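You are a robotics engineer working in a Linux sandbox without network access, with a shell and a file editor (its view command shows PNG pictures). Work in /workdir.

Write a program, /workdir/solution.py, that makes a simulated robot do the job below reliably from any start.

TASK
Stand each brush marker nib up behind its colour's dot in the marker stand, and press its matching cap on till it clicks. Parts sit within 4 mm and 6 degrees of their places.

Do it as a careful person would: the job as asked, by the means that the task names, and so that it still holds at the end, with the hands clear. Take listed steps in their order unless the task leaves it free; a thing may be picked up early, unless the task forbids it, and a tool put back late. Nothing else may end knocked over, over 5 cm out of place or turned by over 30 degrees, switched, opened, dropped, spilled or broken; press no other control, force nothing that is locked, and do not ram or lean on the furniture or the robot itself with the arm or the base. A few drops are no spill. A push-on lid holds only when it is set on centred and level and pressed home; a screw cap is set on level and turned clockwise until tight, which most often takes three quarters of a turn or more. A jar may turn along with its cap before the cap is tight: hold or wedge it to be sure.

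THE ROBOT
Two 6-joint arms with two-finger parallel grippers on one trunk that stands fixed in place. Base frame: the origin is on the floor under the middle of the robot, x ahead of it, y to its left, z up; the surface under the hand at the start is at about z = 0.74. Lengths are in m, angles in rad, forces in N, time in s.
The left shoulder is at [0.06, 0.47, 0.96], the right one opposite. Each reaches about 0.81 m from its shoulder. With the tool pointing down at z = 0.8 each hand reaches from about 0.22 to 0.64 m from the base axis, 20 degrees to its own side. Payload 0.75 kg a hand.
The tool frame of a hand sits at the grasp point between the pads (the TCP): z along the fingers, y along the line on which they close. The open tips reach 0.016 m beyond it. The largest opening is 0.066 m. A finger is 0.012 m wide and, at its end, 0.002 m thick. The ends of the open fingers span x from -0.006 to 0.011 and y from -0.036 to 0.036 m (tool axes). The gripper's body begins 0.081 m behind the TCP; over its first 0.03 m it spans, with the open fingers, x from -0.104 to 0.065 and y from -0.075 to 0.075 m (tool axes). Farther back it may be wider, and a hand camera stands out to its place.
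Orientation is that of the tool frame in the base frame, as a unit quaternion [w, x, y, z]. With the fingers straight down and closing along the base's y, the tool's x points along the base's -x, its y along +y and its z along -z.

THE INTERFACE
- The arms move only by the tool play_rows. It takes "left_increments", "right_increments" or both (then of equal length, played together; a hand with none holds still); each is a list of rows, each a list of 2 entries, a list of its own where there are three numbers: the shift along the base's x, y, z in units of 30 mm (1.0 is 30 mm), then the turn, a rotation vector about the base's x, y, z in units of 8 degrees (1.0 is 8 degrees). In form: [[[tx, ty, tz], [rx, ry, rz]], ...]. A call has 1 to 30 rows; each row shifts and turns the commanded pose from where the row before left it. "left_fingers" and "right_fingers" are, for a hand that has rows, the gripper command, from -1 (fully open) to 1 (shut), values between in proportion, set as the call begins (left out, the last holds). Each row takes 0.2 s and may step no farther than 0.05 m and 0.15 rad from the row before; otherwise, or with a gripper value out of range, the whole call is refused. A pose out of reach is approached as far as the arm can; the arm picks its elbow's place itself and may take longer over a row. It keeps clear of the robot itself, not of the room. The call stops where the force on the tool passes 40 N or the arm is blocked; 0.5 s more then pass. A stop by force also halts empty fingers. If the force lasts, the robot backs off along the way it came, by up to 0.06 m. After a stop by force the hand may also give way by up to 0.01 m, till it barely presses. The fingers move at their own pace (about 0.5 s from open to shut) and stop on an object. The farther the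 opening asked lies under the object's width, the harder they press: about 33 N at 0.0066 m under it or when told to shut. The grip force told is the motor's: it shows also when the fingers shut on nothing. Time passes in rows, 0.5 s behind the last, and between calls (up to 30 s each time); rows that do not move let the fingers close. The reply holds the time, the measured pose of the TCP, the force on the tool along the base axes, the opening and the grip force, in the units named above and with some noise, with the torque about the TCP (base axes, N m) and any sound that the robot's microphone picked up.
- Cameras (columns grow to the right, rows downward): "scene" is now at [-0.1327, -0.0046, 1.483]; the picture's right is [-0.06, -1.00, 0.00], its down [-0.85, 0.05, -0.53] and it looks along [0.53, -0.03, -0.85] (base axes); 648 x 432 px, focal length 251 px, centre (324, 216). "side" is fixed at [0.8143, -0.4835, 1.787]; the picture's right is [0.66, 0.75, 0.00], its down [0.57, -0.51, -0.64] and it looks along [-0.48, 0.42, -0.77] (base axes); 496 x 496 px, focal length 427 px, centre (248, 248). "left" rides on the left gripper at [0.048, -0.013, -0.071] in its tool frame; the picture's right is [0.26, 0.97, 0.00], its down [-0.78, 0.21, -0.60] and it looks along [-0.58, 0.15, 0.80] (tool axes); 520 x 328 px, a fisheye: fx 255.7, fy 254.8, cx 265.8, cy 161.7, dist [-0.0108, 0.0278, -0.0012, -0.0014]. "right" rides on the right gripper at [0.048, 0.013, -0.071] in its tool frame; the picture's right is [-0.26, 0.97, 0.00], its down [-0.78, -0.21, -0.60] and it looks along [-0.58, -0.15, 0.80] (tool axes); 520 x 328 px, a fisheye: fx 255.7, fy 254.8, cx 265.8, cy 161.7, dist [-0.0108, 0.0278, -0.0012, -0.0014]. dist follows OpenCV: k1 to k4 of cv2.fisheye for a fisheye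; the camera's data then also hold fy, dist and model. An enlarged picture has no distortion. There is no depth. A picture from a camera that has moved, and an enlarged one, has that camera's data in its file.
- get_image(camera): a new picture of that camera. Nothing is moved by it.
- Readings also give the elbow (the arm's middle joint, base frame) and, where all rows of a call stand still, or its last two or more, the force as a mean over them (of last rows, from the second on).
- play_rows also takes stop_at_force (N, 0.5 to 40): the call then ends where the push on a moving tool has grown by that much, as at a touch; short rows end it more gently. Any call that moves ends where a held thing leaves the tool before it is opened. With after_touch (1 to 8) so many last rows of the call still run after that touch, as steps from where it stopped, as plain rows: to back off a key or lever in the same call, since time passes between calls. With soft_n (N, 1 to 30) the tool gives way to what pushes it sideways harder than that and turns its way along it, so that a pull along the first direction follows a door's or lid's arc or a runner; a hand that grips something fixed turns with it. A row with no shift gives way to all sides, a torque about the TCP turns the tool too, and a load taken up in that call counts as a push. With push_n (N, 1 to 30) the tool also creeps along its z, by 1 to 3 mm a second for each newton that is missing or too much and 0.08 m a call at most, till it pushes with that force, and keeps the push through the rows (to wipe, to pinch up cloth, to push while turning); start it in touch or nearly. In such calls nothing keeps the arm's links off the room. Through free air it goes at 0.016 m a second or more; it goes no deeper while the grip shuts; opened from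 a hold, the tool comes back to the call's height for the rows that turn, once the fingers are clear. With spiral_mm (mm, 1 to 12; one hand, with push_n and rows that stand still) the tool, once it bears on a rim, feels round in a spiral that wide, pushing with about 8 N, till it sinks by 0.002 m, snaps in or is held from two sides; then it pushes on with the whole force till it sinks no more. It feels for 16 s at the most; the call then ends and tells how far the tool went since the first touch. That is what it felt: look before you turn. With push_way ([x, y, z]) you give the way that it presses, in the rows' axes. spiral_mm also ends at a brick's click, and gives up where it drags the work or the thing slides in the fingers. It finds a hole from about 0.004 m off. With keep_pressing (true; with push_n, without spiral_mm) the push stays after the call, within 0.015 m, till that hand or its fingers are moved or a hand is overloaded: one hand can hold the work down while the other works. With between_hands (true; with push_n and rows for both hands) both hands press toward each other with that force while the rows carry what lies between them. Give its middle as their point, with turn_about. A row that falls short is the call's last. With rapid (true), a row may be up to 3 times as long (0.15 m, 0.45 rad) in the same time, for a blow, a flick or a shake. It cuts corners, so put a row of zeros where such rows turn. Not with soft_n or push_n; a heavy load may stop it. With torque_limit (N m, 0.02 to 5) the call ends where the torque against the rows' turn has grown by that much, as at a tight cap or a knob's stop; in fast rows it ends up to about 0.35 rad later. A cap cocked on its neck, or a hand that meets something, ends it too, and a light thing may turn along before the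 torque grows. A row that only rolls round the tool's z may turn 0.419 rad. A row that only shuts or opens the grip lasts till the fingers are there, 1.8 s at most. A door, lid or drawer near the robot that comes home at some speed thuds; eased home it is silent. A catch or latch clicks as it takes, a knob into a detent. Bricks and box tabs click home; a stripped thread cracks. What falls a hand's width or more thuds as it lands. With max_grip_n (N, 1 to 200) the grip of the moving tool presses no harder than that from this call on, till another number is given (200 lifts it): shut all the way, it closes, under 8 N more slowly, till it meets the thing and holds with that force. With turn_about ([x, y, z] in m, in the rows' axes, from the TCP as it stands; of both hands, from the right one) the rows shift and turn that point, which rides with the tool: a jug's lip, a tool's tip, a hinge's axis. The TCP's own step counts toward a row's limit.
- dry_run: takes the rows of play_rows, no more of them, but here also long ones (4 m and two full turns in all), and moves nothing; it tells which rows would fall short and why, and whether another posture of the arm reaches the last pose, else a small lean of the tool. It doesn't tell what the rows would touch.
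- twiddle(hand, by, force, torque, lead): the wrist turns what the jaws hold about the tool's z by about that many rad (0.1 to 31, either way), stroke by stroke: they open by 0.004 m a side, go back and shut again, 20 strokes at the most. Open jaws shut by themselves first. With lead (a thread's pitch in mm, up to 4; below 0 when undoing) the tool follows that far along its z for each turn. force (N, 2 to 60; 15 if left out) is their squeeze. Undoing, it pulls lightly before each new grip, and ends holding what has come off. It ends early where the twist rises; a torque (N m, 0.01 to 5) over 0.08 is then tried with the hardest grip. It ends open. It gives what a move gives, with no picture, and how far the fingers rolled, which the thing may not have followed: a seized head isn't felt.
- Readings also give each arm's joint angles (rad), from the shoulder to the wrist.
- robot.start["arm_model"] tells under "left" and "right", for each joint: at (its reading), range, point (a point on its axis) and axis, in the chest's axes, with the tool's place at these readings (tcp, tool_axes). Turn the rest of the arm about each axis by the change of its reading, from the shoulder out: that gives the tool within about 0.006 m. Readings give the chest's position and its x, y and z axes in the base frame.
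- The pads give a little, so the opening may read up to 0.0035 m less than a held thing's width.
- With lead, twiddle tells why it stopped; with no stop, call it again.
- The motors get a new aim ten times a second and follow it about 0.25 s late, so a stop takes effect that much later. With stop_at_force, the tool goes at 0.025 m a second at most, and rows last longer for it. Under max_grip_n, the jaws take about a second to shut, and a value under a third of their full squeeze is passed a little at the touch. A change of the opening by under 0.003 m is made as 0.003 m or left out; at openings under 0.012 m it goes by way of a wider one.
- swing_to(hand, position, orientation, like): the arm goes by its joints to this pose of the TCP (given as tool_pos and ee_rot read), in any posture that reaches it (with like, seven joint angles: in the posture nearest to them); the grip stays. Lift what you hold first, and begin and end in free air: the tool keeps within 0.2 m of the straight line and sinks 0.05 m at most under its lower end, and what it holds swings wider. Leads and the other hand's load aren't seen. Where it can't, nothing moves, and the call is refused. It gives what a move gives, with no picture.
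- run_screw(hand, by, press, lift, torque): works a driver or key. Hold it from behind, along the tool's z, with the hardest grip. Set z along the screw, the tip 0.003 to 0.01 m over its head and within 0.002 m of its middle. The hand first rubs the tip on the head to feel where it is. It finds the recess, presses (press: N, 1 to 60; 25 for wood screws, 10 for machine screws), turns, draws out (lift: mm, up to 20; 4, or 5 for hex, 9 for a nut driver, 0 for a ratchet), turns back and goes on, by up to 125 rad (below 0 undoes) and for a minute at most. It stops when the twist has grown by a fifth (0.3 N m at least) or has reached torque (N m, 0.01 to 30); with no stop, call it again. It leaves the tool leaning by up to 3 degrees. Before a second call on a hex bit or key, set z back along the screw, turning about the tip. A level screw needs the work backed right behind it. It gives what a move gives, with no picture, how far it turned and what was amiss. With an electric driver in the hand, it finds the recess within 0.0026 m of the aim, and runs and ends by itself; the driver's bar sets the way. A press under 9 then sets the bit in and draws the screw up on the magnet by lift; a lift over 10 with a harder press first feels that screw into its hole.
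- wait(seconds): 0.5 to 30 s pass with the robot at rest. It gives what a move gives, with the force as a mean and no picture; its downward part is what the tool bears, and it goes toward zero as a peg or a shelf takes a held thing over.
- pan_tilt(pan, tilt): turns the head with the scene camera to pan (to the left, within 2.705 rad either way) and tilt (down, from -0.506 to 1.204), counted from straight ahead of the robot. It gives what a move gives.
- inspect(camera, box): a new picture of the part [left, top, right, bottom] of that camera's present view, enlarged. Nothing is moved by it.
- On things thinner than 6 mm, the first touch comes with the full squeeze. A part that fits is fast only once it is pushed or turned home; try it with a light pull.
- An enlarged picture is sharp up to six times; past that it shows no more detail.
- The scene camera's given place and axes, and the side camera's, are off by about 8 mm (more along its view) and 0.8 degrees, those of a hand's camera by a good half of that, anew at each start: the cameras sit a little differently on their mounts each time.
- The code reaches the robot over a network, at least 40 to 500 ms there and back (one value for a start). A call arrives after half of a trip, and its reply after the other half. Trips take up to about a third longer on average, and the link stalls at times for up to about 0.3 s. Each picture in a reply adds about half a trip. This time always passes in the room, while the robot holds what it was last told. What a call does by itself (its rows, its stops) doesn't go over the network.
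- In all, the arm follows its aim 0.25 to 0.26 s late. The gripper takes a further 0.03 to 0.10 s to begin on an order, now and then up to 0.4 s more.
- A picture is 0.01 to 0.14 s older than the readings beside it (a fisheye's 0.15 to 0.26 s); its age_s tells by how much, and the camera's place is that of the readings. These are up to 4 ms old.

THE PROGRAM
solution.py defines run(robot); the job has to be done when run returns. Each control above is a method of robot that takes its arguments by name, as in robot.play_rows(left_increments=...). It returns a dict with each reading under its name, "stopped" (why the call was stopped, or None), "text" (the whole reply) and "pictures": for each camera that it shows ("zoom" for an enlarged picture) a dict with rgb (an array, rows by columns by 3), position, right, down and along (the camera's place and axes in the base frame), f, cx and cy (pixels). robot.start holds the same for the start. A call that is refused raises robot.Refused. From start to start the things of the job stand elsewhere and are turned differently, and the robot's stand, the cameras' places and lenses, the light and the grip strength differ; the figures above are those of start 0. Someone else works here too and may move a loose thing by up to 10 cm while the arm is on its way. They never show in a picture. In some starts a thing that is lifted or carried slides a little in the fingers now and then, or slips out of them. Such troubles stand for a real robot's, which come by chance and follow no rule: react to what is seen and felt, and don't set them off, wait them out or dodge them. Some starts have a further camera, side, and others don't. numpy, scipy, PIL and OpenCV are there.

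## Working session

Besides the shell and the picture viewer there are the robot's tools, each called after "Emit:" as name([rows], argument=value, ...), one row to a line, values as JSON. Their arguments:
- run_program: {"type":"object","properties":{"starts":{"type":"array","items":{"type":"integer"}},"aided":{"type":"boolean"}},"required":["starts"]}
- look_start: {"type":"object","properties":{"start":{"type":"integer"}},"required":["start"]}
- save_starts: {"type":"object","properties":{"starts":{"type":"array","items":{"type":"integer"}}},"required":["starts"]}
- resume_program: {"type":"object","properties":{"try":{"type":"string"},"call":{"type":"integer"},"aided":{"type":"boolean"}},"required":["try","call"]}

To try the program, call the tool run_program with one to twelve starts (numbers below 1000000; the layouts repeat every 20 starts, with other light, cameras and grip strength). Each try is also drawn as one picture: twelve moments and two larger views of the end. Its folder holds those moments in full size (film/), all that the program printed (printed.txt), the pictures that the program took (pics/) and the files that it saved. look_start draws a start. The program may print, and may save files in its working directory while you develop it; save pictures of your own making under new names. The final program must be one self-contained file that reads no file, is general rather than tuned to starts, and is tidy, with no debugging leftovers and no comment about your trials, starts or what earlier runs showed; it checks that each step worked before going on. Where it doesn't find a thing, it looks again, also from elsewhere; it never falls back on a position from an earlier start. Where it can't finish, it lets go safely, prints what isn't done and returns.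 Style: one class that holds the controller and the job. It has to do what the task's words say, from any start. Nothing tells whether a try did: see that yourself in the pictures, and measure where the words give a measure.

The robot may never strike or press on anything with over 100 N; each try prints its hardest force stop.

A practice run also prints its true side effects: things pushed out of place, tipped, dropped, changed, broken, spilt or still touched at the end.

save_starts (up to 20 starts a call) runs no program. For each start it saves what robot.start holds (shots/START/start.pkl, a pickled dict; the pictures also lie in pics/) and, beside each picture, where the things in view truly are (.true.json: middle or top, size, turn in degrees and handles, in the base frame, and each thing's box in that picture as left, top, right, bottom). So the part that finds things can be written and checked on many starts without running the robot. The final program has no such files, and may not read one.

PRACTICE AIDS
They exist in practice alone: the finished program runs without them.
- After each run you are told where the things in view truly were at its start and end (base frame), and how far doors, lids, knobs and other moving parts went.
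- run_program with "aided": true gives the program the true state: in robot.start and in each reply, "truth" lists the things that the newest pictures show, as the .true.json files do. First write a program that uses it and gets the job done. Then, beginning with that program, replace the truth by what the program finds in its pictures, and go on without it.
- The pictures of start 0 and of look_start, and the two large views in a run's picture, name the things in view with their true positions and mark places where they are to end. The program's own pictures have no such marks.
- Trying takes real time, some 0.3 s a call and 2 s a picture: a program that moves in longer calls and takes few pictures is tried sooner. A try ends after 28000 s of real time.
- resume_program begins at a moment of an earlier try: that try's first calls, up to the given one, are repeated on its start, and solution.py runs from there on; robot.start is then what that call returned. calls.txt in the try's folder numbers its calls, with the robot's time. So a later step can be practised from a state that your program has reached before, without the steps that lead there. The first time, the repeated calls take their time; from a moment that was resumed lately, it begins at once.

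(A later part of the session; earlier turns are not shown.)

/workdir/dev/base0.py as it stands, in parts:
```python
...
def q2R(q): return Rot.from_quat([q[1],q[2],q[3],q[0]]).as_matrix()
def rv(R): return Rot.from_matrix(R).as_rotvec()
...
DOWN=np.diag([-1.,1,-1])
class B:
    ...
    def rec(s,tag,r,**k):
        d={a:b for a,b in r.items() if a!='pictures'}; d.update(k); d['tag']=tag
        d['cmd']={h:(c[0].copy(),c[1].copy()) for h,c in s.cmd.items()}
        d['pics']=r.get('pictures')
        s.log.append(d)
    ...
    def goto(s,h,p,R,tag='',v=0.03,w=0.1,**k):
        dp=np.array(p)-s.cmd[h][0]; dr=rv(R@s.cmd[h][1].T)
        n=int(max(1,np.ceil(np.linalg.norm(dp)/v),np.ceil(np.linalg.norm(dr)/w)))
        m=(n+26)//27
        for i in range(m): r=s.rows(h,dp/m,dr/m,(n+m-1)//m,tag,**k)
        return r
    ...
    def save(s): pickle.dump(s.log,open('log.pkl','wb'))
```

View /tmp/a.png

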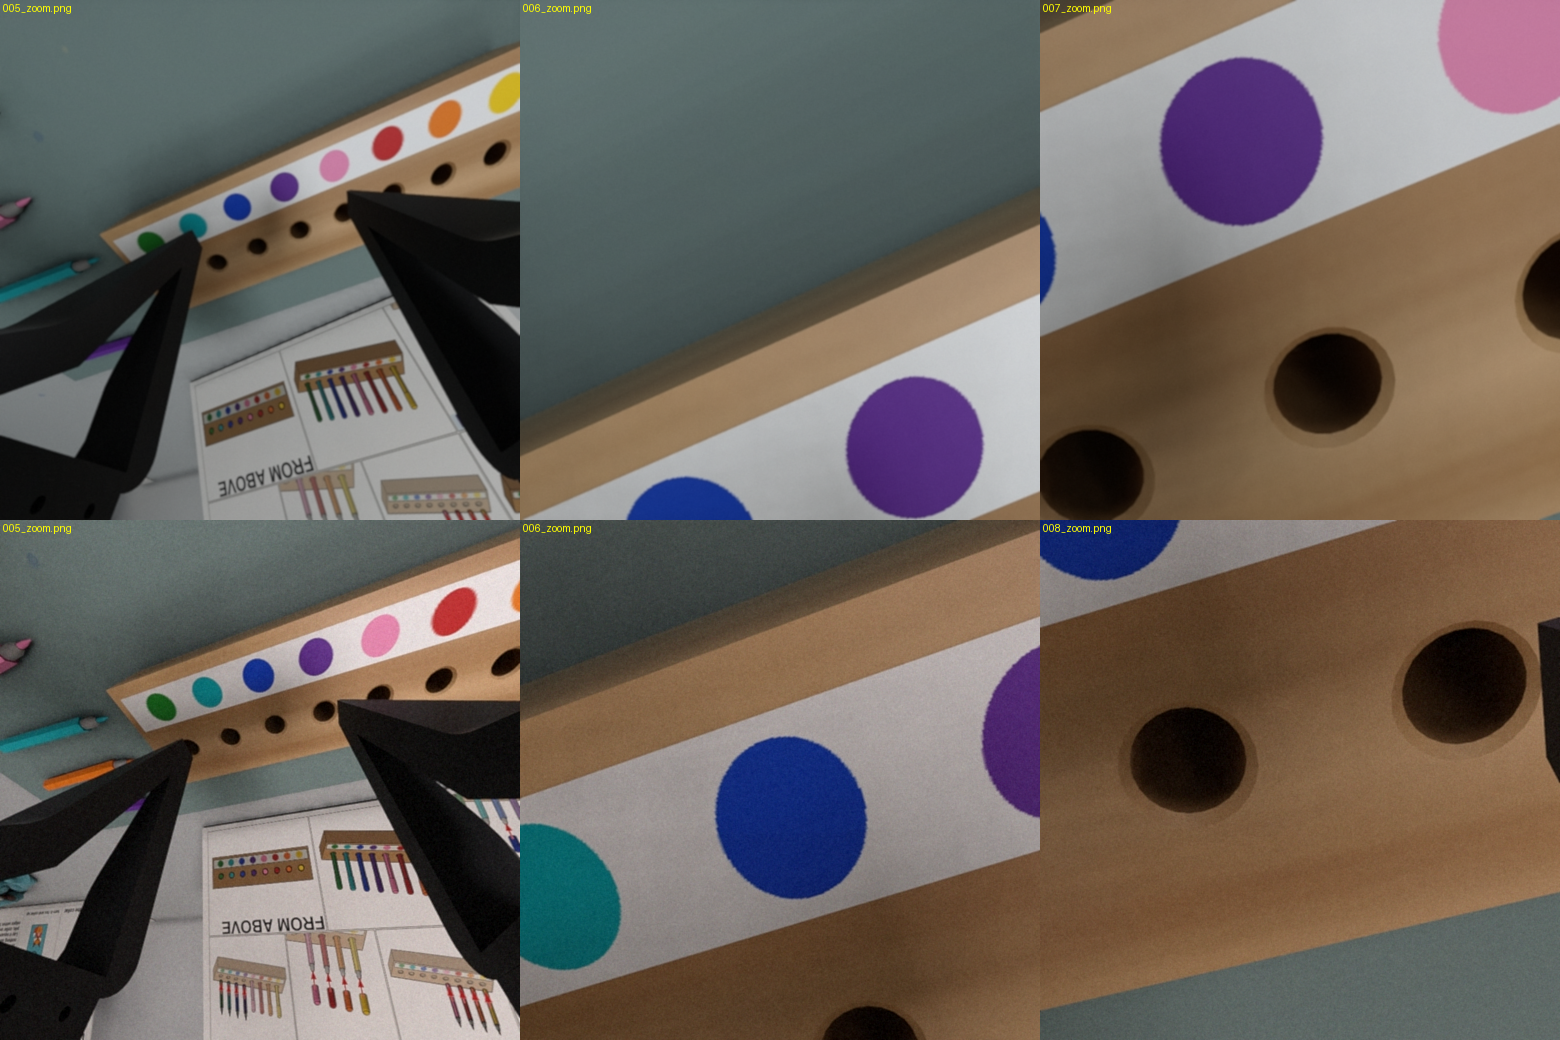

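```bash
cd /workdir; cat >> dev/base0.py <<'E'
L1,OFF,L2,L3=0.30585,0.19595,0.3,0.1997
SH={'left':np.array([0.06,0.47,0.96]),'right':np.array([0.06,-0.47,0.96])}
def Rz(a): c,s=np.cos(a),np.sin(a); return np.array([[c,-s,0],[s,c,0],[0,0,1]])
def Ry(a): c,s=np.cos(a),np.sin(a); return np.array([[c,0,s],[0,1,0],[-s,0,c]])
def Rx(a): c,s=np.cos(a),np.sin(a); return np.array([[1,0,0],[0,c,-s],[0,s,c]])
def fk(h,q):
    A=Rz(q[0]); p=SH[h]+A@Ry(q[1]+OFF)[:,2]*L1
    A=A@Ry(q[1]+q[2]); p=p+A[:,2]*L2
    A=A@Rz(q[3])@Ry(q[4])@Rz(q[5])
    return p+A[:,2]*L3,A
def ik(h,p,R):
    w=p-R[:,2]*L3-SH[h]; q0=np.arctan2(w[1],w[0]); r=np.hypot(w[0],w[1]); d=np.linalg.norm(w)
    c=(d*d-L1*L1-L2*L2)/(2*L1*L2)
    if abs(c)>1: return None
    e=np.arccos(c); a=np.arctan2(r,w[2])-np.arctan2(L2*np.sin(e),L1+L2*np.cos(e))
    q1=a-OFF; q2=e+OFF
    M=(Rz(q0)@Ry(q1+q2)).T@R
    return np.array([q0,q1,q2,np.arctan2(M[1,2],M[0,2]),np.arccos(np.clip(M[2,2],-1,1)),np.arctan2(M[2,1],-M[2,0])])
def jq(h,d):
    q=np.delete(np.array(d[h+'_joint angles']),2)
    return q*np.array([-1,1,1,-1,1,-1]) if h=='left' else q
E
cat > /tmp/s.py <<'E'
import sys; sys.path.insert(0,'dev')
from base0 import *
np.set_printoptions(precision=1,suppress=True,linewidth=200)
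L=pickle.load(open(sys.argv[1]+'/log.pkl','rb'))
d=L[0]
for h in('left','right'):
    p,R=fk(h,jq(h,d)); print((p-d[h+'_tool_pos'])*1000,np.degrees(rv(q2R(d[h+'_ee_rot'])@R.T)))
q0=None
for d in L:
    if 'hand' in d:
        h=d['hand']; c=d['cmd'][h]; p=np.array(d[h+'_tool_pos'])
        qc=ik(h,*c); qm=ik(h,p,q2R(d[h+'_ee_rot']))
        if q0 is None: q0=qc
        print(d['tag'],(qc-q0)*1000,(jq(h,d)-q0)*1000,(jq(h,d)-qc)*1000,(qm-jq(h,d))*1000)
E
python3 /tmp/s.py runs/003_start0
```

```text
[ 0.   0.2 -0.3] [-0.1 -0.1  0. ]
[-0.  -0.2 -0.1] [-0.1  0.  -0.2]
go [0. 0. 0. 0. 0. 0.] [  1.6 -24.3  50.7   2.  -21.1   4.6] [  1.6 -24.3  50.7   2.  -21.1   4.6] [ 0.3  2.5 -5.  -0.3  4.1  3.1]
zero [0. 0. 0. 0. 0. 0.] [  1.6 -22.3  46.7   2.  -21.1   4.6] [  1.6 -22.3  46.7   2.  -21.1   4.6] [ 0.4  0.2  0.1 -0.4  0.4  1.2]
zero [0. 0. 0. 0. 0. 0.] [  1.6 -22.3  46.7   2.  -21.1   4.6] [  1.6 -22.3  46.7   2.  -21.1   4.6] [ 0.4  1.  -1.7 -0.4  1.4  1.2]
zero [0. 0. 0. 0. 0. 0.] [  1.6 -22.3  46.7   3.  -21.1   4.6] [  1.6 -22.3  46.7   3.  -21.1   4.6] [ 0.3  1.4 -2.4 -1.4  1.8  1.1]
step [-1.3  4.3 -8.3  0.   4.  -1.3] [  1.6 -17.3  36.7   3.  -17.1   4.6] [  2.9 -21.6  45.    3.  -21.    5.9] [-0.2  2.6 -4.3 -0.   2.   0.5]
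step [ -2.6   8.7 -16.7   0.    8.   -2.6] [  1.6 -10.3  22.7   3.  -12.1   4.6] [  4.1 -19.   39.4   3.  -20.1   7.1] [ 0.2  1.6 -1.8 -1.5  1.1  1.1]
step [ -3.8  13.2 -25.2   0.   12.1  -3.8] [ 1.6 -7.3 15.7  3.  -8.1  3.6] [  5.4 -20.4  41.    3.  -20.2   7.4] [-0.3  1.  -0.1 -0.2 -1.5 -0.5]
step [ -5.1  17.7 -34.    0.   16.3  -5.1] [ 1.6 -1.3  4.7  3.  -1.1 -0.4] [  6.7 -19.   38.7   3.  -17.3   4.7] [-1.3 -0.9  2.1 -0.2 -3.7  2.4]
step [ -6.4  22.3 -42.8   0.   20.5  -6.4] [-0.4  5.7 -7.3  3.   5.9 -0.4] [  5.9 -16.6  35.6   3.  -14.6   5.9] [ 0.1 -2.   1.2 -0.2 -3.7  1.9]
step [ -7.6  27.  -51.9   0.   24.9  -7.6] [ -0.4   8.7 -19.3   3.   10.9  -2.4] [  7.2 -18.3  32.6   3.  -14.    5.2] [-0.9 -0.9  3.3 -0.2 -2.9  0.9]
step [ -6.4  22.3 -42.8   0.   20.5  -6.4] [ -2.4  10.7 -19.3   3.    8.9  -2.4] [  3.9 -11.6  23.6   3.  -11.6   3.9] [ 0.1 -2.1  1.8 -0.3 -3.   1.9]
step [ -5.1  17.7 -34.    0.   16.3  -5.1] [ -2.4   8.7 -17.3   3.    6.9  -2.4] [ 2.7 -9.  16.7  3.  -9.3  2.7] [ 0.1 -0.9  2.5 -0.3 -3.   1.9]
step [ -3.8  13.2 -25.2   0.   12.1  -3.8] [-2.4  8.7 -9.3  3.   3.9 -2.4] [ 1.4 -4.4 16.   3.  -8.2  1.4] [-0.4  0.3  0.2 -0.1 -1.2  1.4]
step [ -2.6   8.7 -16.7   0.    8.   -2.6] [-2.4  6.7 -2.3  3.  -1.1 -2.4] [ 0.1 -2.  14.4  3.  -9.1  0.1] [-0.1  1.5  0.5  0.   0.1  1.6]
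step [-1.3  4.3 -8.3  0.   4.  -1.3] [-2.4  6.7  8.7  3.  -5.1 -2.4] [-1.1  2.4 17.   3.  -9.  -1.1] [ 0.3 -0.3 -0.3 -1.2  0.   2.1]
step [0. 0. 0. 0. 0. 0.] [-2.4  6.7 11.7  3.  -7.1 -2.4] [-2.4  6.7 11.7  3.  -7.1 -2.4] [ 0.3 -2.3  3.7 -1.2 -2.9  2.1]
step [ 1.3 -4.2  8.1 -0.  -3.9  1.3] [ -2.4   5.7  16.7   3.  -10.1  -2.4] [-3.7 10.   8.6  3.  -6.2 -3.7] [ 0.1 -1.3  3.3  0.2 -3.2  1.7]
step [ 2.6 -8.4 16.2 -0.  -7.7  2.6] [ -2.4   5.7  23.7   3.  -14.1  -2.4] [-5.  14.2  7.6  3.  -6.3 -5. ] [ 0.  -5.   8.4  0.3 -4.8  1.6]
step [  3.8 -12.6  24.1  -0.  -11.5   3.8] [ -2.4   3.7  34.7   3.  -19.1  -2.4] [-6.3 16.3 10.7  3.  -7.6 -6.3] [ 0.1 -0.8  1.3  0.6 -0.3  1.7]
step [  5.1 -16.6  31.8  -0.  -15.2   5.1] [ -2.4  -1.3  41.7   3.  -21.1  -0.4] [-7.6 15.4  9.9  3.  -5.9 -5.6] [ 0.2  0.3 -0.8  0.6  0.8 -0.3]
step [  6.4 -20.6  39.5  -0.  -18.9   6.4] [ -2.4  -5.3  48.7   3.  -24.1  -0.4] [-8.8 15.4  9.2  3.  -5.2 -6.8] [ 0.2  1.1 -1.1  0.6  0.2  1.8]
step [  7.7 -24.6  47.1  -0.  -22.5   7.7] [  1.6  -7.3  51.7   3.  -26.1   1.6] [-6.1 17.3  4.7  3.  -3.6 -6.1] [-0.9 -1.4  2.9  0.6 -0.3  2.6]
step [  6.4 -20.6  39.5  -0.  -18.9   6.4] [  1.6 -10.3  57.7   3.  -28.1   1.6] [-4.8 10.4 18.2  3.  -9.2 -4.8] [-0.3 -1.8  4.1 -0.8 -3.4  3.5]
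step [  5.1 -16.6  31.8  -0.  -15.2   5.1] [  1.6 -10.3  57.7   3.  -28.1   1.6] [ -3.6   6.4  25.9   3.  -12.9  -3.6] [-0.1 -1.5  3.1 -0.8 -2.7  1.6]
step [  3.8 -12.6  24.1  -0.  -11.5   3.8] [  1.6 -10.3  55.7   3.  -22.1   1.6] [ -2.3   2.3  31.7   3.  -10.6  -2.3] [-0.9  0.6  0.1  0.7 -1.7  0.6]
step [ 2.6 -8.4 16.2 -0.  -7.7  2.6] [  1.6  -8.3  46.7   3.  -19.1   1.6] [ -1.    0.2  30.6   3.  -11.3  -1. ] [-0.2 -1.4  1.1 -0.9 -0.8  1.6]
step [ 1.3 -4.2  8.1 -0.  -3.9  1.3] [  1.6  -8.3  41.7   3.  -15.1   1.6] [  0.3  -4.   33.6   3.  -11.2   0.3] [-0.4 -2.2  4.2  0.5 -3.6  1.2]
step [0. 0. 0. 0. 0. 0.] [  1.6  -8.3  30.7   3.  -12.1   1.6] [  1.6  -8.3  30.7   3.  -12.1   1.6] [ 0.5 -0.6  2.8 -1.2 -2.7  2.3]
step [ 1.2  4.6 -8.9 -0.   4.3  1.2] [ 1.6 -7.3 22.7  3.  -7.1  1.6] [  0.4 -11.9  31.7   3.  -11.3   0.4] [ 0.1  0.7 -1.4 -1.3 -0.7  1.9]
step [  2.4   9.4 -18.   -0.    8.6   2.4] [ 1.6 -7.3 13.7  3.  -5.1  1.6] [ -0.8 -16.6  31.7   3.  -13.7  -0.8] [-0.2  2.9 -3.4 -0.1  1.8  1.6]
step [  3.5  14.2 -27.2  -0.   13.    3.5] [ 1.6 -5.3  9.7  3.  -3.1  1.6] [ -2.  -19.5  37.    3.  -16.1  -2. ] [-0.6 -1.3  2.5  1.3 -1.4  1. ]
step [  4.7  19.1 -36.6  -0.   17.6   4.7] [ 1.6 -0.3 -2.3  3.   3.9  1.6] [ -3.1 -19.3  34.4   3.  -13.6  -3.1] [-0.7  0.6  0.3  1.3 -1.   0.9]
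step [  5.9  24.1 -46.2  -0.   22.2   5.9] [  1.6   6.7 -16.3   3.   10.9   1.6] [ -4.3 -17.3  30.    3.  -11.2  -4.3] [-0.9  0.2  0.4  1.3 -0.7  0.8]
step [  7.1  29.1 -56.   -0.   26.9   7.1] [  1.6  10.7 -23.3   3.   13.9   1.6] [ -5.5 -18.4  32.8   3.  -13.   -5.5] [-0.8 -0.8  0.2  1.3  0.4  0.9]
step [  5.9  24.1 -46.2  -0.   22.2   5.9] [  1.6  10.7 -23.3   3.   13.9   1.6] [ -4.3 -13.3  23.    3.   -8.2  -4.3] [-0.7 -0.3 -0.7  1.3  0.9  1. ]
step [  4.7  19.1 -36.6  -0.   17.6   4.7] [  1.6   8.7 -21.3   3.    8.9   1.6] [ -3.1 -10.3  15.4   3.   -8.6  -3.1] [ 0.2  0.5  0.2 -0.3 -0.   2. ]
step [  3.5  14.2 -27.2  -0.   13.    3.5] [  1.6   8.7 -14.3   3.    6.9   3.6] [-2.  -5.5 13.   3.  -6.1  0. ] [ 0.1 -0.1 -0.6 -0.2 -0.8 -0.2]
step [  2.4   9.4 -18.   -0.    8.6   2.4] [  1.6   6.7 -10.3   3.    3.9   3.6] [-0.8 -2.6  7.7  3.  -4.7  1.2] [-0.2  1.4 -0.6  1.3  0.1 -0.5]
step [ 1.2  4.6 -8.9 -0.   4.3  1.2] [ 1.6  6.7 -2.3  3.  -0.1  3.6] [ 0.4  2.1  6.7  3.  -4.3  2.4] [ 0.1  1.6 -2.4  0.1  1.9 -0.2]
step [0. 0. 0. 0. 0. 0.] [ 1.6  5.7 15.7  3.  -8.1  3.6] [ 1.6  5.7 15.7  3.  -8.1  3.6] [-0.2 -0.6 -0.3  0.3 -1.2 -0.6]
step [-1.2 -4.6  8.8  0.  -4.2 -1.2] [  1.6   5.7  16.7   3.  -10.1   3.6] [ 2.8 10.3  8.   3.  -5.9  4.8] [-0.2 -1.3  0.9  0.3 -0.9 -0.6]
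step [-2.4 -9.1 17.4  0.  -8.3 -2.4] [  1.6   3.7  29.7   3.  -15.1   3.6] [ 4.  12.8 12.4  3.  -6.7  6. ] [-0.3  0.5 -1.9  0.5 -0.1 -0.7]
step [ -3.6 -13.5  25.9   0.  -12.4  -3.6] [  1.6   1.7  36.7   3.  -19.1   1.6] [ 5.2 15.2 10.9  3.  -6.7  5.2] [-0.3  1.  -1.3  0.6  0.6  1.3]
step [ -4.8 -17.9  34.2   0.  -16.3  -4.8] [ -0.4  -1.3  41.7   3.  -21.1  -0.4] [ 4.4 16.6  7.5  3.  -4.7  4.4] [-0.2 -0.8  1.   0.6  0.1  1.4]
step [ -6.  -22.2  42.5   0.  -20.3  -6. ] [ -0.4  -3.3  46.7   3.  -22.1  -0.4] [ 5.6 18.9  4.3  3.  -1.8  5.6] [-0.3 -1.7  1.8  0.6 -1.8  1.3]
step [ -7.2 -26.4  50.6   0.  -24.1  -7.2] [ -2.4  -8.3  55.7   3.  -28.1  -2.4] [ 4.8 18.2  5.2  3.  -3.9  4.8] [ 1.2  0.  -0.9  0.6  1.1  2.8]
step [ -6.  -22.2  42.5   0.  -20.3  -6. ] [ -2.4  -8.3  55.7   3.  -28.1  -2.4] [ 3.6 13.9 13.3  3.  -7.8  3.6] [ 1.1 -0.5 -0.2  0.6  1.   2.7]
step [ -4.8 -17.9  34.2   0.  -16.3  -4.8] [ -2.4  -8.3  55.7   3.  -28.1  -2.4] [  2.4   9.6  21.5   3.  -11.7   2.4] [ 1.1 -0.6 -0.6  0.6  1.5  2.7]
step [ -3.6 -13.5  25.9   0.  -12.4  -3.6] [ -2.4  -8.3  55.7   3.  -26.1  -2.4] [  1.2   5.2  29.9   3.  -13.7   1.2] [ 1.  -1.2 -0.2  0.6 -0.3  2.5]
step [-2.4 -9.1 17.4  0.  -8.3 -2.4] [ -2.4  -8.3  44.7   3.  -19.1  -2.4] [ -0.    0.8  27.4   3.  -10.7  -0. ] [ 0.4 -1.6  4.5  1.9 -2.1  1.8]
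step [-1.2 -4.6  8.8  0.  -4.2 -1.2] [ -2.4  -8.3  44.7   3.  -19.1  -2.4] [ -1.2  -3.7  36.    3.  -14.9  -1.2] [ 0.3 -1.   2.6  1.9 -0.8  1.8]
step [0. 0. 0. 0. 0. 0.] [ -2.4  -8.3  37.7   3.  -15.1  -2.4] [ -2.4  -8.3  37.7   3.  -15.1  -2.4] [ 0.7  0.4 -0.8  0.4 -0.   2.3]
step [ 0.  -0.5 -2.3 -0.   2.9 -0. ] [-2.4 -7.3 23.7  3.  -8.1 -2.4] [ -2.4  -6.7  26.1   3.  -10.9  -2.4] [ 0.9 -0.9  3.6  0.2 -2.8  2.6]
step [ 0.  -1.  -4.7 -0.   5.7  0. ] [-2.4 -7.3 20.7  3.  -5.1 -2.4] [ -2.4  -6.2  25.4   3.  -10.8  -2.4] [ 0.7 -2.1  7.2  0.1 -5.2  2.4]
step [ 0.  -1.5 -7.1 -0.   8.6  0. ] [-2.4 -7.3 16.7  3.  -1.1 -2.4] [-2.4 -5.7 23.8  3.  -9.7 -2.4] [ 0.8 -1.5  6.2  0.1 -4.7  0.5]
step [ 0.  -2.  -9.5 -0.  11.5  0. ] [-2.4 -7.3 18.7  3.  -1.1 -2.4] [ -2.4  -5.2  28.2   3.  -12.6  -2.4] [ 0.8 -1.6  3.9  0.1 -4.4  2.5]
step [  0.   -2.5 -11.9  -0.   14.4   0. ] [-2.4 -7.3 18.7  3.  -0.1 -2.4] [ -2.4  -4.8  30.7   3.  -14.5  -2.4] [ 0.4 -1.3  3.   1.6 -3.4  2. ]
step [  0.   -3.  -14.4  -0.   17.4   0. ] [-2.4 -5.3 13.7  3.   6.9 -2.4] [ -2.4  -2.3  28.1   3.  -10.4  -2.4] [ 0.7  1.  -3.2  0.3  0.8  0.5]
step [  0.   -2.5 -11.9  -0.   14.4   0. ] [-2.4 -7.3 13.7  3.   5.9 -2.4] [-2.4 -4.8 25.7  3.  -8.5 -2.4] [ 0.7  2.9 -3.6  0.3  2.3  0.5]
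step [ 0.  -2.  -9.5 -0.  11.5  0. ] [-2.4 -5.3 11.7  3.   6.9 -2.4] [-2.4 -3.2 21.2  3.  -4.6 -2.4] [ 1.3  1.3 -3.1 -1.1  1.   1.2]
step [ 0.  -1.5 -7.1 -0.   8.6  0. ] [-2.4 -7.3 13.7  3.  -1.1 -2.4] [-2.4 -5.7 20.8  3.  -9.7 -2.4] [ 1.  -0.7  2.5  0.  -1.7  2.7]
step [ 0.  -1.  -4.7 -0.   5.7  0. ] [-2.4 -7.3 13.7  3.  -3.1 -2.4] [-2.4 -6.2 18.4  3.  -8.8 -2.4] [ 0.5 -0.7  2.8  1.4 -1.5  2.1]
step [ 0.  -0.5 -2.3 -0.   2.9 -0. ] [-2.4 -7.3 13.7  3.  -5.1 -2.4] [-2.4 -6.7 16.1  3.  -7.9 -2.4] [ 1.  -0.6  2.7 -0.1 -0.8  2.7]
step [0. 0. 0. 0. 0. 0.] [-2.4 -7.3 15.7  3.  -8.1 -2.4] [-2.4 -7.3 15.7  3.  -8.1 -2.4] [ 0.8  0.3 -0.7  1.2 -1.6  2.4]
step [ 0.   0.5  2.3  0.  -2.8  0. ] [ -2.4  -7.3  18.7   3.  -12.1  -2.4] [-2.4 -7.8 16.4  3.  -9.2 -2.4] [ 0.5 -0.2 -0.7  1.2 -0.1  2.1]
step [ 0.   1.1  4.6  0.  -5.7  0. ] [ -2.4  -7.3  18.7   3.  -14.1  -2.4] [-2.4 -8.4 14.2  3.  -8.4 -2.4] [ 0.6 -2.7  4.5  1.1 -3.5  2.1]
step [ 0.   1.7  6.8  0.  -8.5  0. ] [ -2.4  -8.3  29.7   3.  -19.1  -2.4] [ -2.4 -10.   22.9   3.  -10.6  -2.4] [ 0.5  1.5 -4.3  1.3  1.7  2.1]
step [  0.    2.3   9.    0.  -11.3   0. ] [ -2.4  -8.3  29.7   3.  -19.1  -2.4] [ -2.4 -10.6  20.7   3.   -7.8  -2.4] [ 0.4  1.1 -3.3  1.3  1.   2. ]
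step [  0.    2.9  11.2   0.  -14.1   0. ] [ -2.4  -8.3  29.7   3.  -22.1  -2.4] [ -2.4 -11.2  18.6   3.   -8.   -2.4] [ 0.6 -0.1 -0.7  1.2 -0.2  2.1]
step [  0.    3.5  13.3   0.  -16.9   0. ] [ -2.4  -8.3  34.7   3.  -26.1  -2.4] [ -2.4 -11.8  21.4   3.   -9.2  -2.4] [ 0.4 -0.7 -1.1  1.2 -0.2  2. ]
step [  0.    2.9  11.2   0.  -14.1   0. ] [ -2.4  -8.3  34.7   3.  -26.1  -2.4] [ -2.4 -11.2  23.6   3.  -12.   -2.4] [ 0.6 -1.1 -0.1  1.2 -0.8  2.1]
step [  0.    2.3   9.    0.  -11.3   0. ] [ -2.4  -8.3  34.7   5.  -26.1  -2.4] [ -2.4 -10.6  25.7   5.  -14.8  -2.4] [ 0.6 -2.7  3.3 -0.8 -2.6  2.1]
step [ 0.   1.7  6.8  0.  -8.5  0. ] [ -2.4  -8.3  32.7   5.  -21.1  -2.4] [ -2.4 -10.   25.9   5.  -12.6  -2.4] [ 0.6  0.   1.1 -0.6 -0.5  2.1]
step [ 0.   1.1  4.6  0.  -5.7  0. ] [ -2.4  -8.3  32.7   5.  -19.1  -2.4] [ -2.4  -9.4  28.2   5.  -13.4  -2.4] [ 1.1 -0.7  2.6 -1.9 -1.8  2.7]
step [ 0.   0.5  2.3  0.  -2.8  0. ] [ -2.4  -7.3  30.7   5.  -15.1  -2.4] [ -2.4  -7.8  28.4   5.  -12.2  -2.4] [ 0.8 -1.8  4.5 -1.8 -2.7  2.5]
step [0. 0. 0. 0. 0. 0.] [ -2.4  -7.3  29.7   5.  -10.1  -2.4] [ -2.4  -7.3  29.7   5.  -10.1  -2.4] [ 0.9  1.5 -3.3 -1.7  0.5  2.6]
```

```bash
cd /workdir; cat >> dev/base0.py <<'E'
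def jac(h,q):
    p,R=fk(h,q); J=np.zeros((6,6))
    for i in range(6):
        e=np.zeros(6); e[i]=1e-6; p2,R2=fk(h,q+e); J[:3,i]=(p2-p)/1e-6; J[3:,i]=rv(R2@R.T)/1e-6
    return J
E
cat > /tmp/s.py <<'E'
import sys; sys.path.insert(0,'dev')
from base0 import *
np.set_printoptions(precision=1,suppress=True,linewidth=200)
L=pickle.load(open(sys.argv[1]+'/log.pkl','rb'))
q0=None
f=lambda v,n=0:' '.join(f'{x:{4+2*n}.{n}f}' for x in v)
for d in L:
    if 'hand' in d:
        h=d['hand']; c=d['cmd'][h]; p=np.array(d[h+'_tool_pos'])
        qc=ik(h,*c); q=jq(h,d)
        if q0 is None or d['tag']=='go': q0=qc; p0=c[0]
        tau=jac(h,q).T@np.r_[d[h+'_force'],d[h+'_moment']]
        print(d['tag'][:4].ljust(4),f((c[0]-p0)*1000),'|',f((p-c[0])*1000,1),'|',f((q-q0)*1000),'|',f((q-qc)*1000),'|',f(tau*100))
E
python3 /tmp/s.py runs/003_start4 | head -76
```

```text
go      0    0    0 |   -4.2   -5.9    2.9 |   -3  -35   59    3  -14    2 |   -3  -35   59    3  -14    2 |   13  161  234    7  163    2
zero    0    0    0 |   -3.7   -5.5    3.1 |   -3  -35   56    3  -15    2 |   -3  -35   56    3  -15    2 |   13   93  183   11  149    9
zero    0    0    0 |   -3.7   -5.5    3.1 |   -3  -35   56    3  -15    2 |   -3  -35   56    3  -15    2 |   -7  102  215    1  176    4
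zero    0    0    0 |   -3.6   -5.4    3.1 |   -3  -35   56    3  -15    2 |   -3  -35   56    3  -15    2 |  -58   24  162  -19  164    5
step    1    0    0 |   -4.4   -5.4    2.5 |   -3  -31   54    3  -15    2 |   -2  -36   62    3  -19    3 |   -1   67  168    4  145    3
step    2    0    0 |   -4.0   -3.9    2.6 |   -3  -22   37    3   -8    2 |   -1  -31   53    3  -16    4 |   22   62  170   10  147    5
step    3    0    0 |   -4.3   -3.0    1.6 |   -3  -14   23    3   -5   -0 |    0  -27   48    3  -17    3 |   12   87  207    7  176    6
step    4    0    0 |   -4.2   -2.2    1.5 |   -3   -7    9    3    2   -0 |    2  -25   43    3  -14    5 |  -24  117  228    1  182    6
step    5    0    0 |   -4.0   -0.7    1.3 |   -3   -0   -3    3    4   -2 |    3  -23   40    3  -17    4 |   -5  -28  -22   -3   -6    4
step    6    0    0 |   -4.0   -1.0   -0.2 |   -5   -0    2    5   -3   -3 |    2  -27   54    5  -28    4 |  -13  -69  -23   -8   10    3
step    5    0    0 |   -3.1   -1.2   -0.3 |   -5   -0    2    5   -1   -3 |    1  -23   45    5  -22    3 |   -3   44   85    1   66    6
step    4    0    0 |   -2.0   -1.2   -0.3 |   -5   -0    2    5   -3   -3 |   -0  -18   36    5  -19    2 |   -6 -105 -122   -0  -73    3
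step    3    0    0 |   -2.2   -2.5   -3.9 |   -5   -0   14    5  -10   -3 |   -2  -13   39    5  -22    0 |   -1  -59 -139   -1 -118    1
step    2    0    0 |   -1.4   -2.8   -5.0 |   -5   -0   17    5  -12   -3 |   -3   -9   33    5  -20   -1 |    0  -37 -130    0 -120    0
step    1    0    0 |   -1.8   -4.0   -9.0 |   -5   -0   31    5  -17   -3 |   -4   -5   39    5  -21   -2 |  -17  -82 -202  -11 -171   -4
step    0    0    0 |   -1.0   -4.1   -9.2 |   -5   -1   33    5  -19   -3 |   -5   -1   33    5  -19   -3 |   31  -24 -126   12 -122    1
step   -1    0    0 |   -1.2   -5.6  -10.9 |   -5   -7   51    5  -28   -3 |   -7   -3   43    5  -24   -5 |   69  -76 -210   22 -180   -6
step   -2    0    0 |   -0.6   -5.6  -10.9 |   -5   -8   52    5  -28   -3 |   -8    0   36    5  -20   -6 |  -22   20 -113  -12 -136   -6
step   -3    0    0 |   -1.8   -5.1  -10.9 |   -2  -14   63    5  -31   -2 |   -6   -2   39    5  -20   -6 |  -43  -89 -242  -17 -206   -3
step   -4    0    0 |   -0.9   -5.0  -10.7 |   -2  -14   65    5  -31   -0 |   -8    2   33    5  -16   -6 |  -35   -3 -172  -16 -179   -8
step   -5    0    0 |   -1.3   -4.9  -11.3 |    2  -17   72    5  -36    2 |   -5    3   32    5  -17   -5 |  -19  -69 -224  -11 -196   -8
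step   -6    0    0 |   -1.1   -5.2  -10.5 |    2  -26   84    5  -43    2 |   -6   -2   37    5  -21   -6 |  -12  -83 -213   -7 -178   -4
step   -5    0    0 |   -2.2   -5.1  -10.4 |    2  -26   86    5  -43    2 |   -5   -6   46    5  -24   -5 |  -14   31  -40   -9  -60   -5
step   -4    0    0 |   -3.2   -5.1  -10.2 |    2  -26   84    5  -43    2 |   -4  -10   52    5  -28   -4 |  -24   54  -35  -14  -68   -3
step   -3    0    0 |   -4.7   -5.5   -9.5 |    2  -26   84    5  -38    2 |   -2  -14   60    5  -27   -2 |   -3  107   84   -3   27   -5
step   -2    0    0 |   -3.8   -3.7   -4.3 |    2  -26   65    5  -29    2 |   -1  -18   49    5  -21   -1 |   -4  110  136   -5   81   -2
step   -1    0    0 |   -3.8   -2.5   -1.3 |    2  -26   56    5  -26    2 |    0  -22   48    5  -22    0 |    5   62  133   -0  105   -0
step    0    0    0 |   -3.8   -1.4    1.1 |    2  -26   47    5  -21    2 |    2  -26   47    5  -21    2 |   13  119  209    4  157    6
step    0    1    0 |   -3.4   -2.1    1.6 |    2  -22   38    5  -19    2 |    0  -27   47    5  -23    0 |  -30   51  179  -13  162    1
step    0    2    0 |   -2.9   -2.6    1.6 |    2  -17   30    5  -14    2 |   -1  -27   48    5  -23   -1 |  -68   89  204  -23  169   -1
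step    0    3    0 |   -2.7   -3.3    1.4 |    2  -17   28    5  -12    2 |   -2  -31   55    5  -25   -2 |   52   71  198   16  175    1
step    0    4    0 |   -1.9   -3.6    1.4 |    2  -10   14    5   -7    2 |   -3  -29   50    5  -25   -3 |   42  110  220    8  178   -5
step    0    5    0 |   -1.6   -4.2    1.3 |    2   -7    7    5   -3    2 |   -4  -31   53    5  -25   -4 |  -10   67  193   -9  173   -6
step    0    6    0 |   -1.4   -4.7    1.1 |    2   -3    2    5   -0    4 |   -5  -32   58    5  -27   -3 |  -24   87  192  -14  162   -1
step    0    5    0 |   -1.4   -3.6    1.1 |    2   -1    2    5   -0    4 |   -4  -25   48    5  -22   -2 |   33   48  122    6  108   -8
step    0    4    0 |   -1.1   -2.3    1.0 |    2   -1    2    5   -3    4 |   -3  -20   38    5  -21   -1 |   -7  -86  -65   -4  -20   -4
step    0    3    0 |   -2.0   -2.1   -1.7 |    2   -1   10    5   -7    4 |   -2  -15   37    5  -20    0 |   52  -88 -127   18  -87    2
step    0    2    0 |   -2.1   -1.1   -1.7 |    2   -1   10    5   -7    4 |   -1  -11   28    5  -16    1 |   19 -124 -146    7  -88   -1
step    0    1    0 |   -3.0   -1.1   -5.3 |    2   -1   23    5  -14    4 |    0   -6   32    5  -18    2 |   21  -48 -143    4 -128   -4
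step    0    0    0 |   -4.8   -2.1  -10.7 |    2   -3   42    5  -22    2 |    2   -3   42    5  -22    2 |  -13  -64 -218   -4 -199    2
step    0   -1    0 |   -5.1   -1.6  -10.5 |    2   -7   47    5  -24    2 |    3   -3   38    5  -20    3 |   40  -76 -223   11 -194    1
step    0   -2    0 |   -5.0   -0.8  -10.6 |    2   -7   49    5  -26    2 |    4    2   31    5  -18    4 |   42  -15 -172   21 -174    6
step    0   -3    0 |   -4.8   -1.8  -11.3 |   -2  -10   61    5  -31   -0 |    1    3   35    5  -19    3 |  -14  -94 -230   -1 -190    6
step    0   -4    0 |   -5.4   -1.3  -11.2 |   -2  -15   70    5  -35   -0 |    2    3   36    5  -19    4 |  -29  -61 -223   -9 -201    4
step    0   -5    0 |   -5.4   -0.4  -11.1 |   -2  -17   70    5  -36   -0 |    4    5   27    5  -16    6 |   27  -34 -185   13 -175    7
step    0   -6    0 |   -5.4   -1.2  -11.0 |   -3  -26   87    5  -45   -2 |    4    0   36    5  -21    5 |   -3  -69 -194   -2 -163    6
step    0   -5    0 |   -5.5   -2.3  -10.8 |   -3  -26   87    5  -43   -2 |    3   -4   44    5  -23    4 |   28   83    7   12  -42    4
step    0   -4    0 |   -5.0   -2.7   -7.8 |   -3  -28   79    5  -36   -2 |    1  -10   45    5  -20    2 |   22  116  116    8   56    4
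step    0   -3    0 |   -4.6   -3.5   -6.9 |   -3  -28   75    5  -36   -2 |    0  -15   49    5  -24    1 |   27  116  149    7   91    2
step    0   -2    0 |   -3.8   -3.3   -3.7 |   -3  -28   65    5  -31   -2 |   -1  -19   47    5  -23   -0 |  -25  121  156  -10   96   -1
step    0   -1    0 |   -2.9   -3.5   -1.5 |   -3  -28   58    5  -26   -2 |   -2  -24   49    5  -22   -1 |   16   69  149    1  119   -0
step    0    0    0 |   -2.9   -4.4   -1.3 |   -3  -28   56    5  -26   -2 |   -3  -28   56    5  -26   -2 |  -14  108  180   -7  130   -1
step    0    0    1 |   -1.9   -3.3    1.1 |   -3  -26   45    5  -19   -2 |   -3  -26   47    5  -22   -2 |   34   91  183   16  145    1
step    0    0    2 |   -1.9   -3.2    0.0 |   -3  -26   45    5  -19   -2 |   -3  -25   49    5  -25   -2 |  -52  -21   40  -20   59    1
step    0    0    3 |   -2.2   -3.6   -1.0 |   -3  -26   44    5  -17   -2 |   -3  -25   51    5  -26   -2 |    6   42  153    5  140   -0
step    0    0    4 |   -2.1   -3.5    0.4 |   -3  -26   37    5   -8   -2 |   -3  -24   46    5  -20   -2 |  -49   32  137  -21  126   -2
step    0    0    5 |   -2.1   -3.4   -0.5 |   -3  -26   35    5   -8   -2 |   -3  -24   47    5  -22   -2 |  -39   15   30  -11   24   -3
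step    0    0    6 |   -2.2   -3.5   -1.5 |   -3  -26   35    5   -7   -2 |   -3  -23   49    5  -24   -2 |   26   10   61    9   58   -3
step    0    0    5 |   -2.2   -3.5   -0.5 |   -3  -26   35    5   -7   -2 |   -3  -24   47    5  -21   -2 |  -33   17   62  -15   57   -1
step    0    0    4 |   -2.2   -3.4    0.5 |   -3  -26   35    5   -7   -2 |   -3  -24   44    5  -19   -2 |   -6   35  126   -4  115   -2
step    0    0    3 |   -1.6   -2.7    3.8 |   -3  -26   26    5   -3   -2 |   -3  -25   33    5  -12   -2 |   -8   50  177   -5  161   -3
step    0    0    2 |   -0.8   -1.9    4.7 |   -2  -26   26    5   -8   -2 |   -2  -25   30    5  -14   -2 |  -49   28   46  -19   40    0
step    0    0    1 |   -0.9   -2.1    3.5 |   -2  -24   33    5  -15   -2 |   -2  -24   35    5  -18   -2 |   36  -95 -116   13  -69    1
step    0    0    0 |   -1.1   -2.5    2.3 |   -2  -24   40    5  -21   -2 |   -2  -24   40    5  -21   -2 |   37  -68 -101   13  -69   -4
step    0    0   -1 |   -2.0   -3.1    0.5 |   -2  -24   51    5  -28   -2 |   -2  -25   48    5  -25   -2 |  -10 -118 -128    1  -68    2
step    0    0   -2 |   -2.0   -3.1    0.6 |   -2  -24   52    5  -29   -2 |   -2  -25   47    5  -23   -2 |  -66  -26  -77  -24  -65   -2
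step    0    0   -3 |   -2.1   -3.1    1.4 |   -2  -24   54    5  -31   -2 |   -2  -26   47    5  -23   -2 |  -19  -32  -45   -7  -27   -1
step    0    0   -4 |   -1.6   -2.6    2.1 |   -2  -24   54    5  -35   -2 |   -2  -27   45    5  -24   -2 |   11  -96 -108    6  -58   -2
step    0    0   -5 |   -2.3   -3.4   -0.1 |   -2  -24   65    5  -43   -2 |   -2  -27   54    5  -29   -2 |   38  -54  -94    9  -69   -1
step    0    0   -6 |   -2.3   -3.4    0.7 |   -2  -24   66    5  -43   -2 |   -2  -28   52    5  -26   -2 |   -8   84  135   -2   95   -2
step    0    0   -5 |   -2.5   -3.5   -0.3 |   -2  -24   65    5  -42   -2 |   -2  -27   54    5  -28   -2 |  -31   55  122   -9   97    1
step    0    0   -4 |   -2.7   -3.7   -1.3 |   -2  -24   65    5  -40   -2 |   -2  -27   56    5  -29   -2 |   12   16   83    2   76   -4
step    0    0   -3 |   -2.8   -3.7   -1.1 |   -2  -24   59    5  -33   -2 |   -2  -26   52    5  -25   -2 |    8   81  180    0  144   -4
step    0    0   -2 |   -2.2   -2.8    0.9 |   -2  -24   51    5  -28   -2 |   -2  -25   46    5  -22   -2 |   18   62  138    4  113    2
step    0    0   -1 |   -2.2   -2.7   -0.1 |   -2  -24   51    5  -28   -2 |   -2  -25   48    5  -25   -2 |  -17   30  109   -9   98   -0
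step    0    0    0 |   -2.5   -3.1   -1.1 |   -2  -24   49    5  -26   -2 |   -2  -24   49    5  -26   -2 |  -52  104  162  -16  112   -0
```

```bash
cd /workdir; cat >> dev/base0.py <<'E'
def poses(s,h,P,tag='',**k):
    rows=[]
    for p,R in P:
        rows.append([((p-s.cmd[h][0])/0.03).tolist(),(rv(R@s.cmd[h][1].T)/np.radians(8)).tolist()]); s.cmd[h]=(p,R)
    if 'fingers' in k: k[h+'_fingers']=k.pop('fingers')
    r=s.r.play_rows(**{h+'_increments':rows},**k); s.last=r; s.rec(tag,r,hand=h)
    if r['stopped']: print('STOP',tag,r['stopped'])
    return r
B.poses=poses
E
cat dev/base0.py > solution.py; cat >> solution.py <<'E'
def run(robot):
    b=B(robot); rng=np.random.default_rng(0)
    for h,p in (('right',[0.42,-0.2,0.88]),('left',[0.42,0.2,0.88])):
        b.goto(h,p,DOWN,'go'); q=ik(h,*b.cmd[h])
        for sg in (1,-1,1,-1):
            b.poses(h,[fk(h,q+sg*0.05*a*np.array([1,1,-1,1,1,1])) for a in (0.5,1,1,0.8,0.6,0.4,0.2,0,0)],'hyst')
        D=np.array([6,18,-14,5,6,5])*1e-3
        for mode in range(3):
          for i in range(8):
            q=ik(h,np.array(p)+rng.uniform(-0.004,0.004,3),DOWN)
            if mode==0: A=np.linspace(1.6,0.4,14)*(-1)**np.arange(14)
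            elif mode==1: A=np.repeat(np.linspace(1.6,0.4,14)*(-1)**np.arange(14),2)
            else: A=np.linspace(2.4,0.4,28)*(-1)**np.arange(28)
            b.poses(h,[fk(h,q+a*D) for a in list(A)+[0]],'dit%d'%mode)
    b.save()
E
```

```text
(no output)
```

Emit:
run_program(starts=[0,4], aided=true)

```text
start 0: the program ran to its end; ended at 287 s after 58 calls; force stops 0; side effects: none; picture: runs/004_start0/film.png
truly, at the start (base frame, m): marker stand middle [0.467, -0.017, 0.77], turned -89.0 degrees; yellow brush marker middle [0.542, 0.256, 0.754], turned 112.0 degrees; orange brush marker middle [0.502, -0.296, 0.754], turned 69.0 degrees; red brush marker middle [0.434, 0.253, 0.754], turned 113.0 degrees; pink brush marker middle [0.39, -0.298, 0.754], turned 71.0 degrees; purple brush marker middle [0.562, -0.286, 0.754], turned 66.0 degrees; blue brush marker middle [0.384, 0.26, 0.754], turned 117.0 degrees; teal brush marker middle [0.45, -0.289, 0.754], turned 67.0 degrees; green brush marker middle [0.492, 0.262, 0.754], turned 115.0 degrees; yellow marker cap middle [0.322, -0.249, 0.756], turned -71.0 degrees; orange marker cap middle [0.318, 0.169, 0.765], turned 91.0 degrees; red marker cap middle [0.33, -0.366, 0.765], turned 91.0 degrees; pink marker cap middle [0.315, 0.273, 0.765], turned 91.0 degrees; purple marker cap middle [0.314, 0.325, 0.765], turned 91.0 degrees; blue marker cap middle [0.329, -0.314, 0.765], turned 91.0 degrees; teal marker cap middle [0.317, 0.221, 0.765], turned 91.0 degrees
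truly, at the end (base frame, m): marker stand middle [0.467, -0.017, 0.77], turned -89.0 degrees; yellow brush marker middle [0.542, 0.256, 0.754], turned 112.0 degrees; orange brush marker middle [0.502, -0.296, 0.754], turned 69.0 degrees; red brush marker middle [0.434, 0.253, 0.754], turned 113.0 degrees; pink brush marker middle [0.39, -0.298, 0.754], turned 71.0 degrees; purple brush marker middle [0.562, -0.286, 0.754], turned 66.0 degrees; blue brush marker middle [0.384, 0.26, 0.754], turned 117.0 degrees; teal brush marker middle [0.45, -0.289, 0.754], turned 67.0 degrees; green brush marker middle [0.492, 0.262, 0.754], turned 115.0 degrees; yellow marker cap middle [0.322, -0.249, 0.756], turned -71.0 degrees; orange marker cap middle [0.318, 0.169, 0.765], turned 91.0 degrees; red marker cap middle [0.33, -0.366, 0.765], turned 91.0 degrees; pink marker cap middle [0.315, 0.273, 0.765], turned 91.0 degrees; purple marker cap middle [0.314, 0.325, 0.765], turned 91.0 degrees; blue marker cap middle [0.329, -0.314, 0.765], turned 91.0 degrees; teal marker cap middle [0.317, 0.221, 0.765], turned 91.0 degrees

start 4: the program ran to its end; ended at 294 s after 58 calls; force stops 0; side effects: none; picture: runs/004_start4/film.png
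truly, at the start (base frame, m): marker stand middle [0.462, 0.001, 0.77], turned -89.0 degrees; yellow brush marker middle [0.539, 0.274, 0.754], turned 111.0 degrees; orange brush marker middle [0.496, -0.277, 0.754], turned 69.0 degrees; red brush marker middle [0.43, 0.272, 0.754], turned 112.0 degrees; pink brush marker middle [0.384, -0.279, 0.754], turned 71.0 degrees; purple brush marker middle [0.555, -0.268, 0.754], turned 66.0 degrees; blue brush marker middle [0.38, 0.279, 0.754], turned 117.0 degrees; teal brush marker middle [0.444, -0.27, 0.754], turned 66.0 degrees; green brush marker middle [0.488, 0.281, 0.754], turned 115.0 degrees; yellow marker cap middle [0.322, -0.224, 0.756], turned 21.0 degrees; orange marker cap middle [0.303, 0.2, 0.756], turned 119.0 degrees; red marker cap middle [0.317, -0.357, 0.756], turned 148.0 degrees; pink marker cap middle [0.312, 0.292, 0.765], turned 91.0 degrees; purple marker cap middle [0.292, 0.362, 0.756], turned -89.0 degrees; blue marker cap middle [0.322, -0.296, 0.765], turned 91.0 degrees; teal marker cap middle [0.313, 0.24, 0.765], turned 91.0 degrees
truly, at the end (base frame, m): marker stand middle [0.462, 0.001, 0.77], turned -89.0 degrees; yellow brush marker middle [0.539, 0.274, 0.754], turned 111.0 degrees; orange brush marker middle [0.496, -0.277, 0.754], turned 69.0 degrees; red brush marker middle [0.43, 0.272, 0.754], turned 112.0 degrees; pink brush marker middle [0.384, -0.279, 0.754], turned 71.0 degrees; purple brush marker middle [0.555, -0.268, 0.754], turned 66.0 degrees; blue brush marker middle [0.38, 0.279, 0.754], turned 117.0 degrees; teal brush marker middle [0.444, -0.27, 0.754], turned 66.0 degrees; green brush marker middle [0.488, 0.281, 0.754], turned 115.0 degrees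; yellow marker cap middle [0.322, -0.224, 0.756], turned 21.0 degrees; orange marker cap middle [0.303, 0.2, 0.756], turned 119.0 degrees; red marker cap middle [0.317, -0.357, 0.756], turned 148.0 degrees; pink marker cap middle [0.312, 0.292, 0.765], turned 91.0 degrees; purple marker cap middle [0.292, 0.362, 0.756], turned -89.0 degrees; blue marker cap middle [0.322, -0.296, 0.765], turned 91.0 degrees; teal marker cap middle [0.313, 0.24, 0.765], turned 91.0 degrees
```

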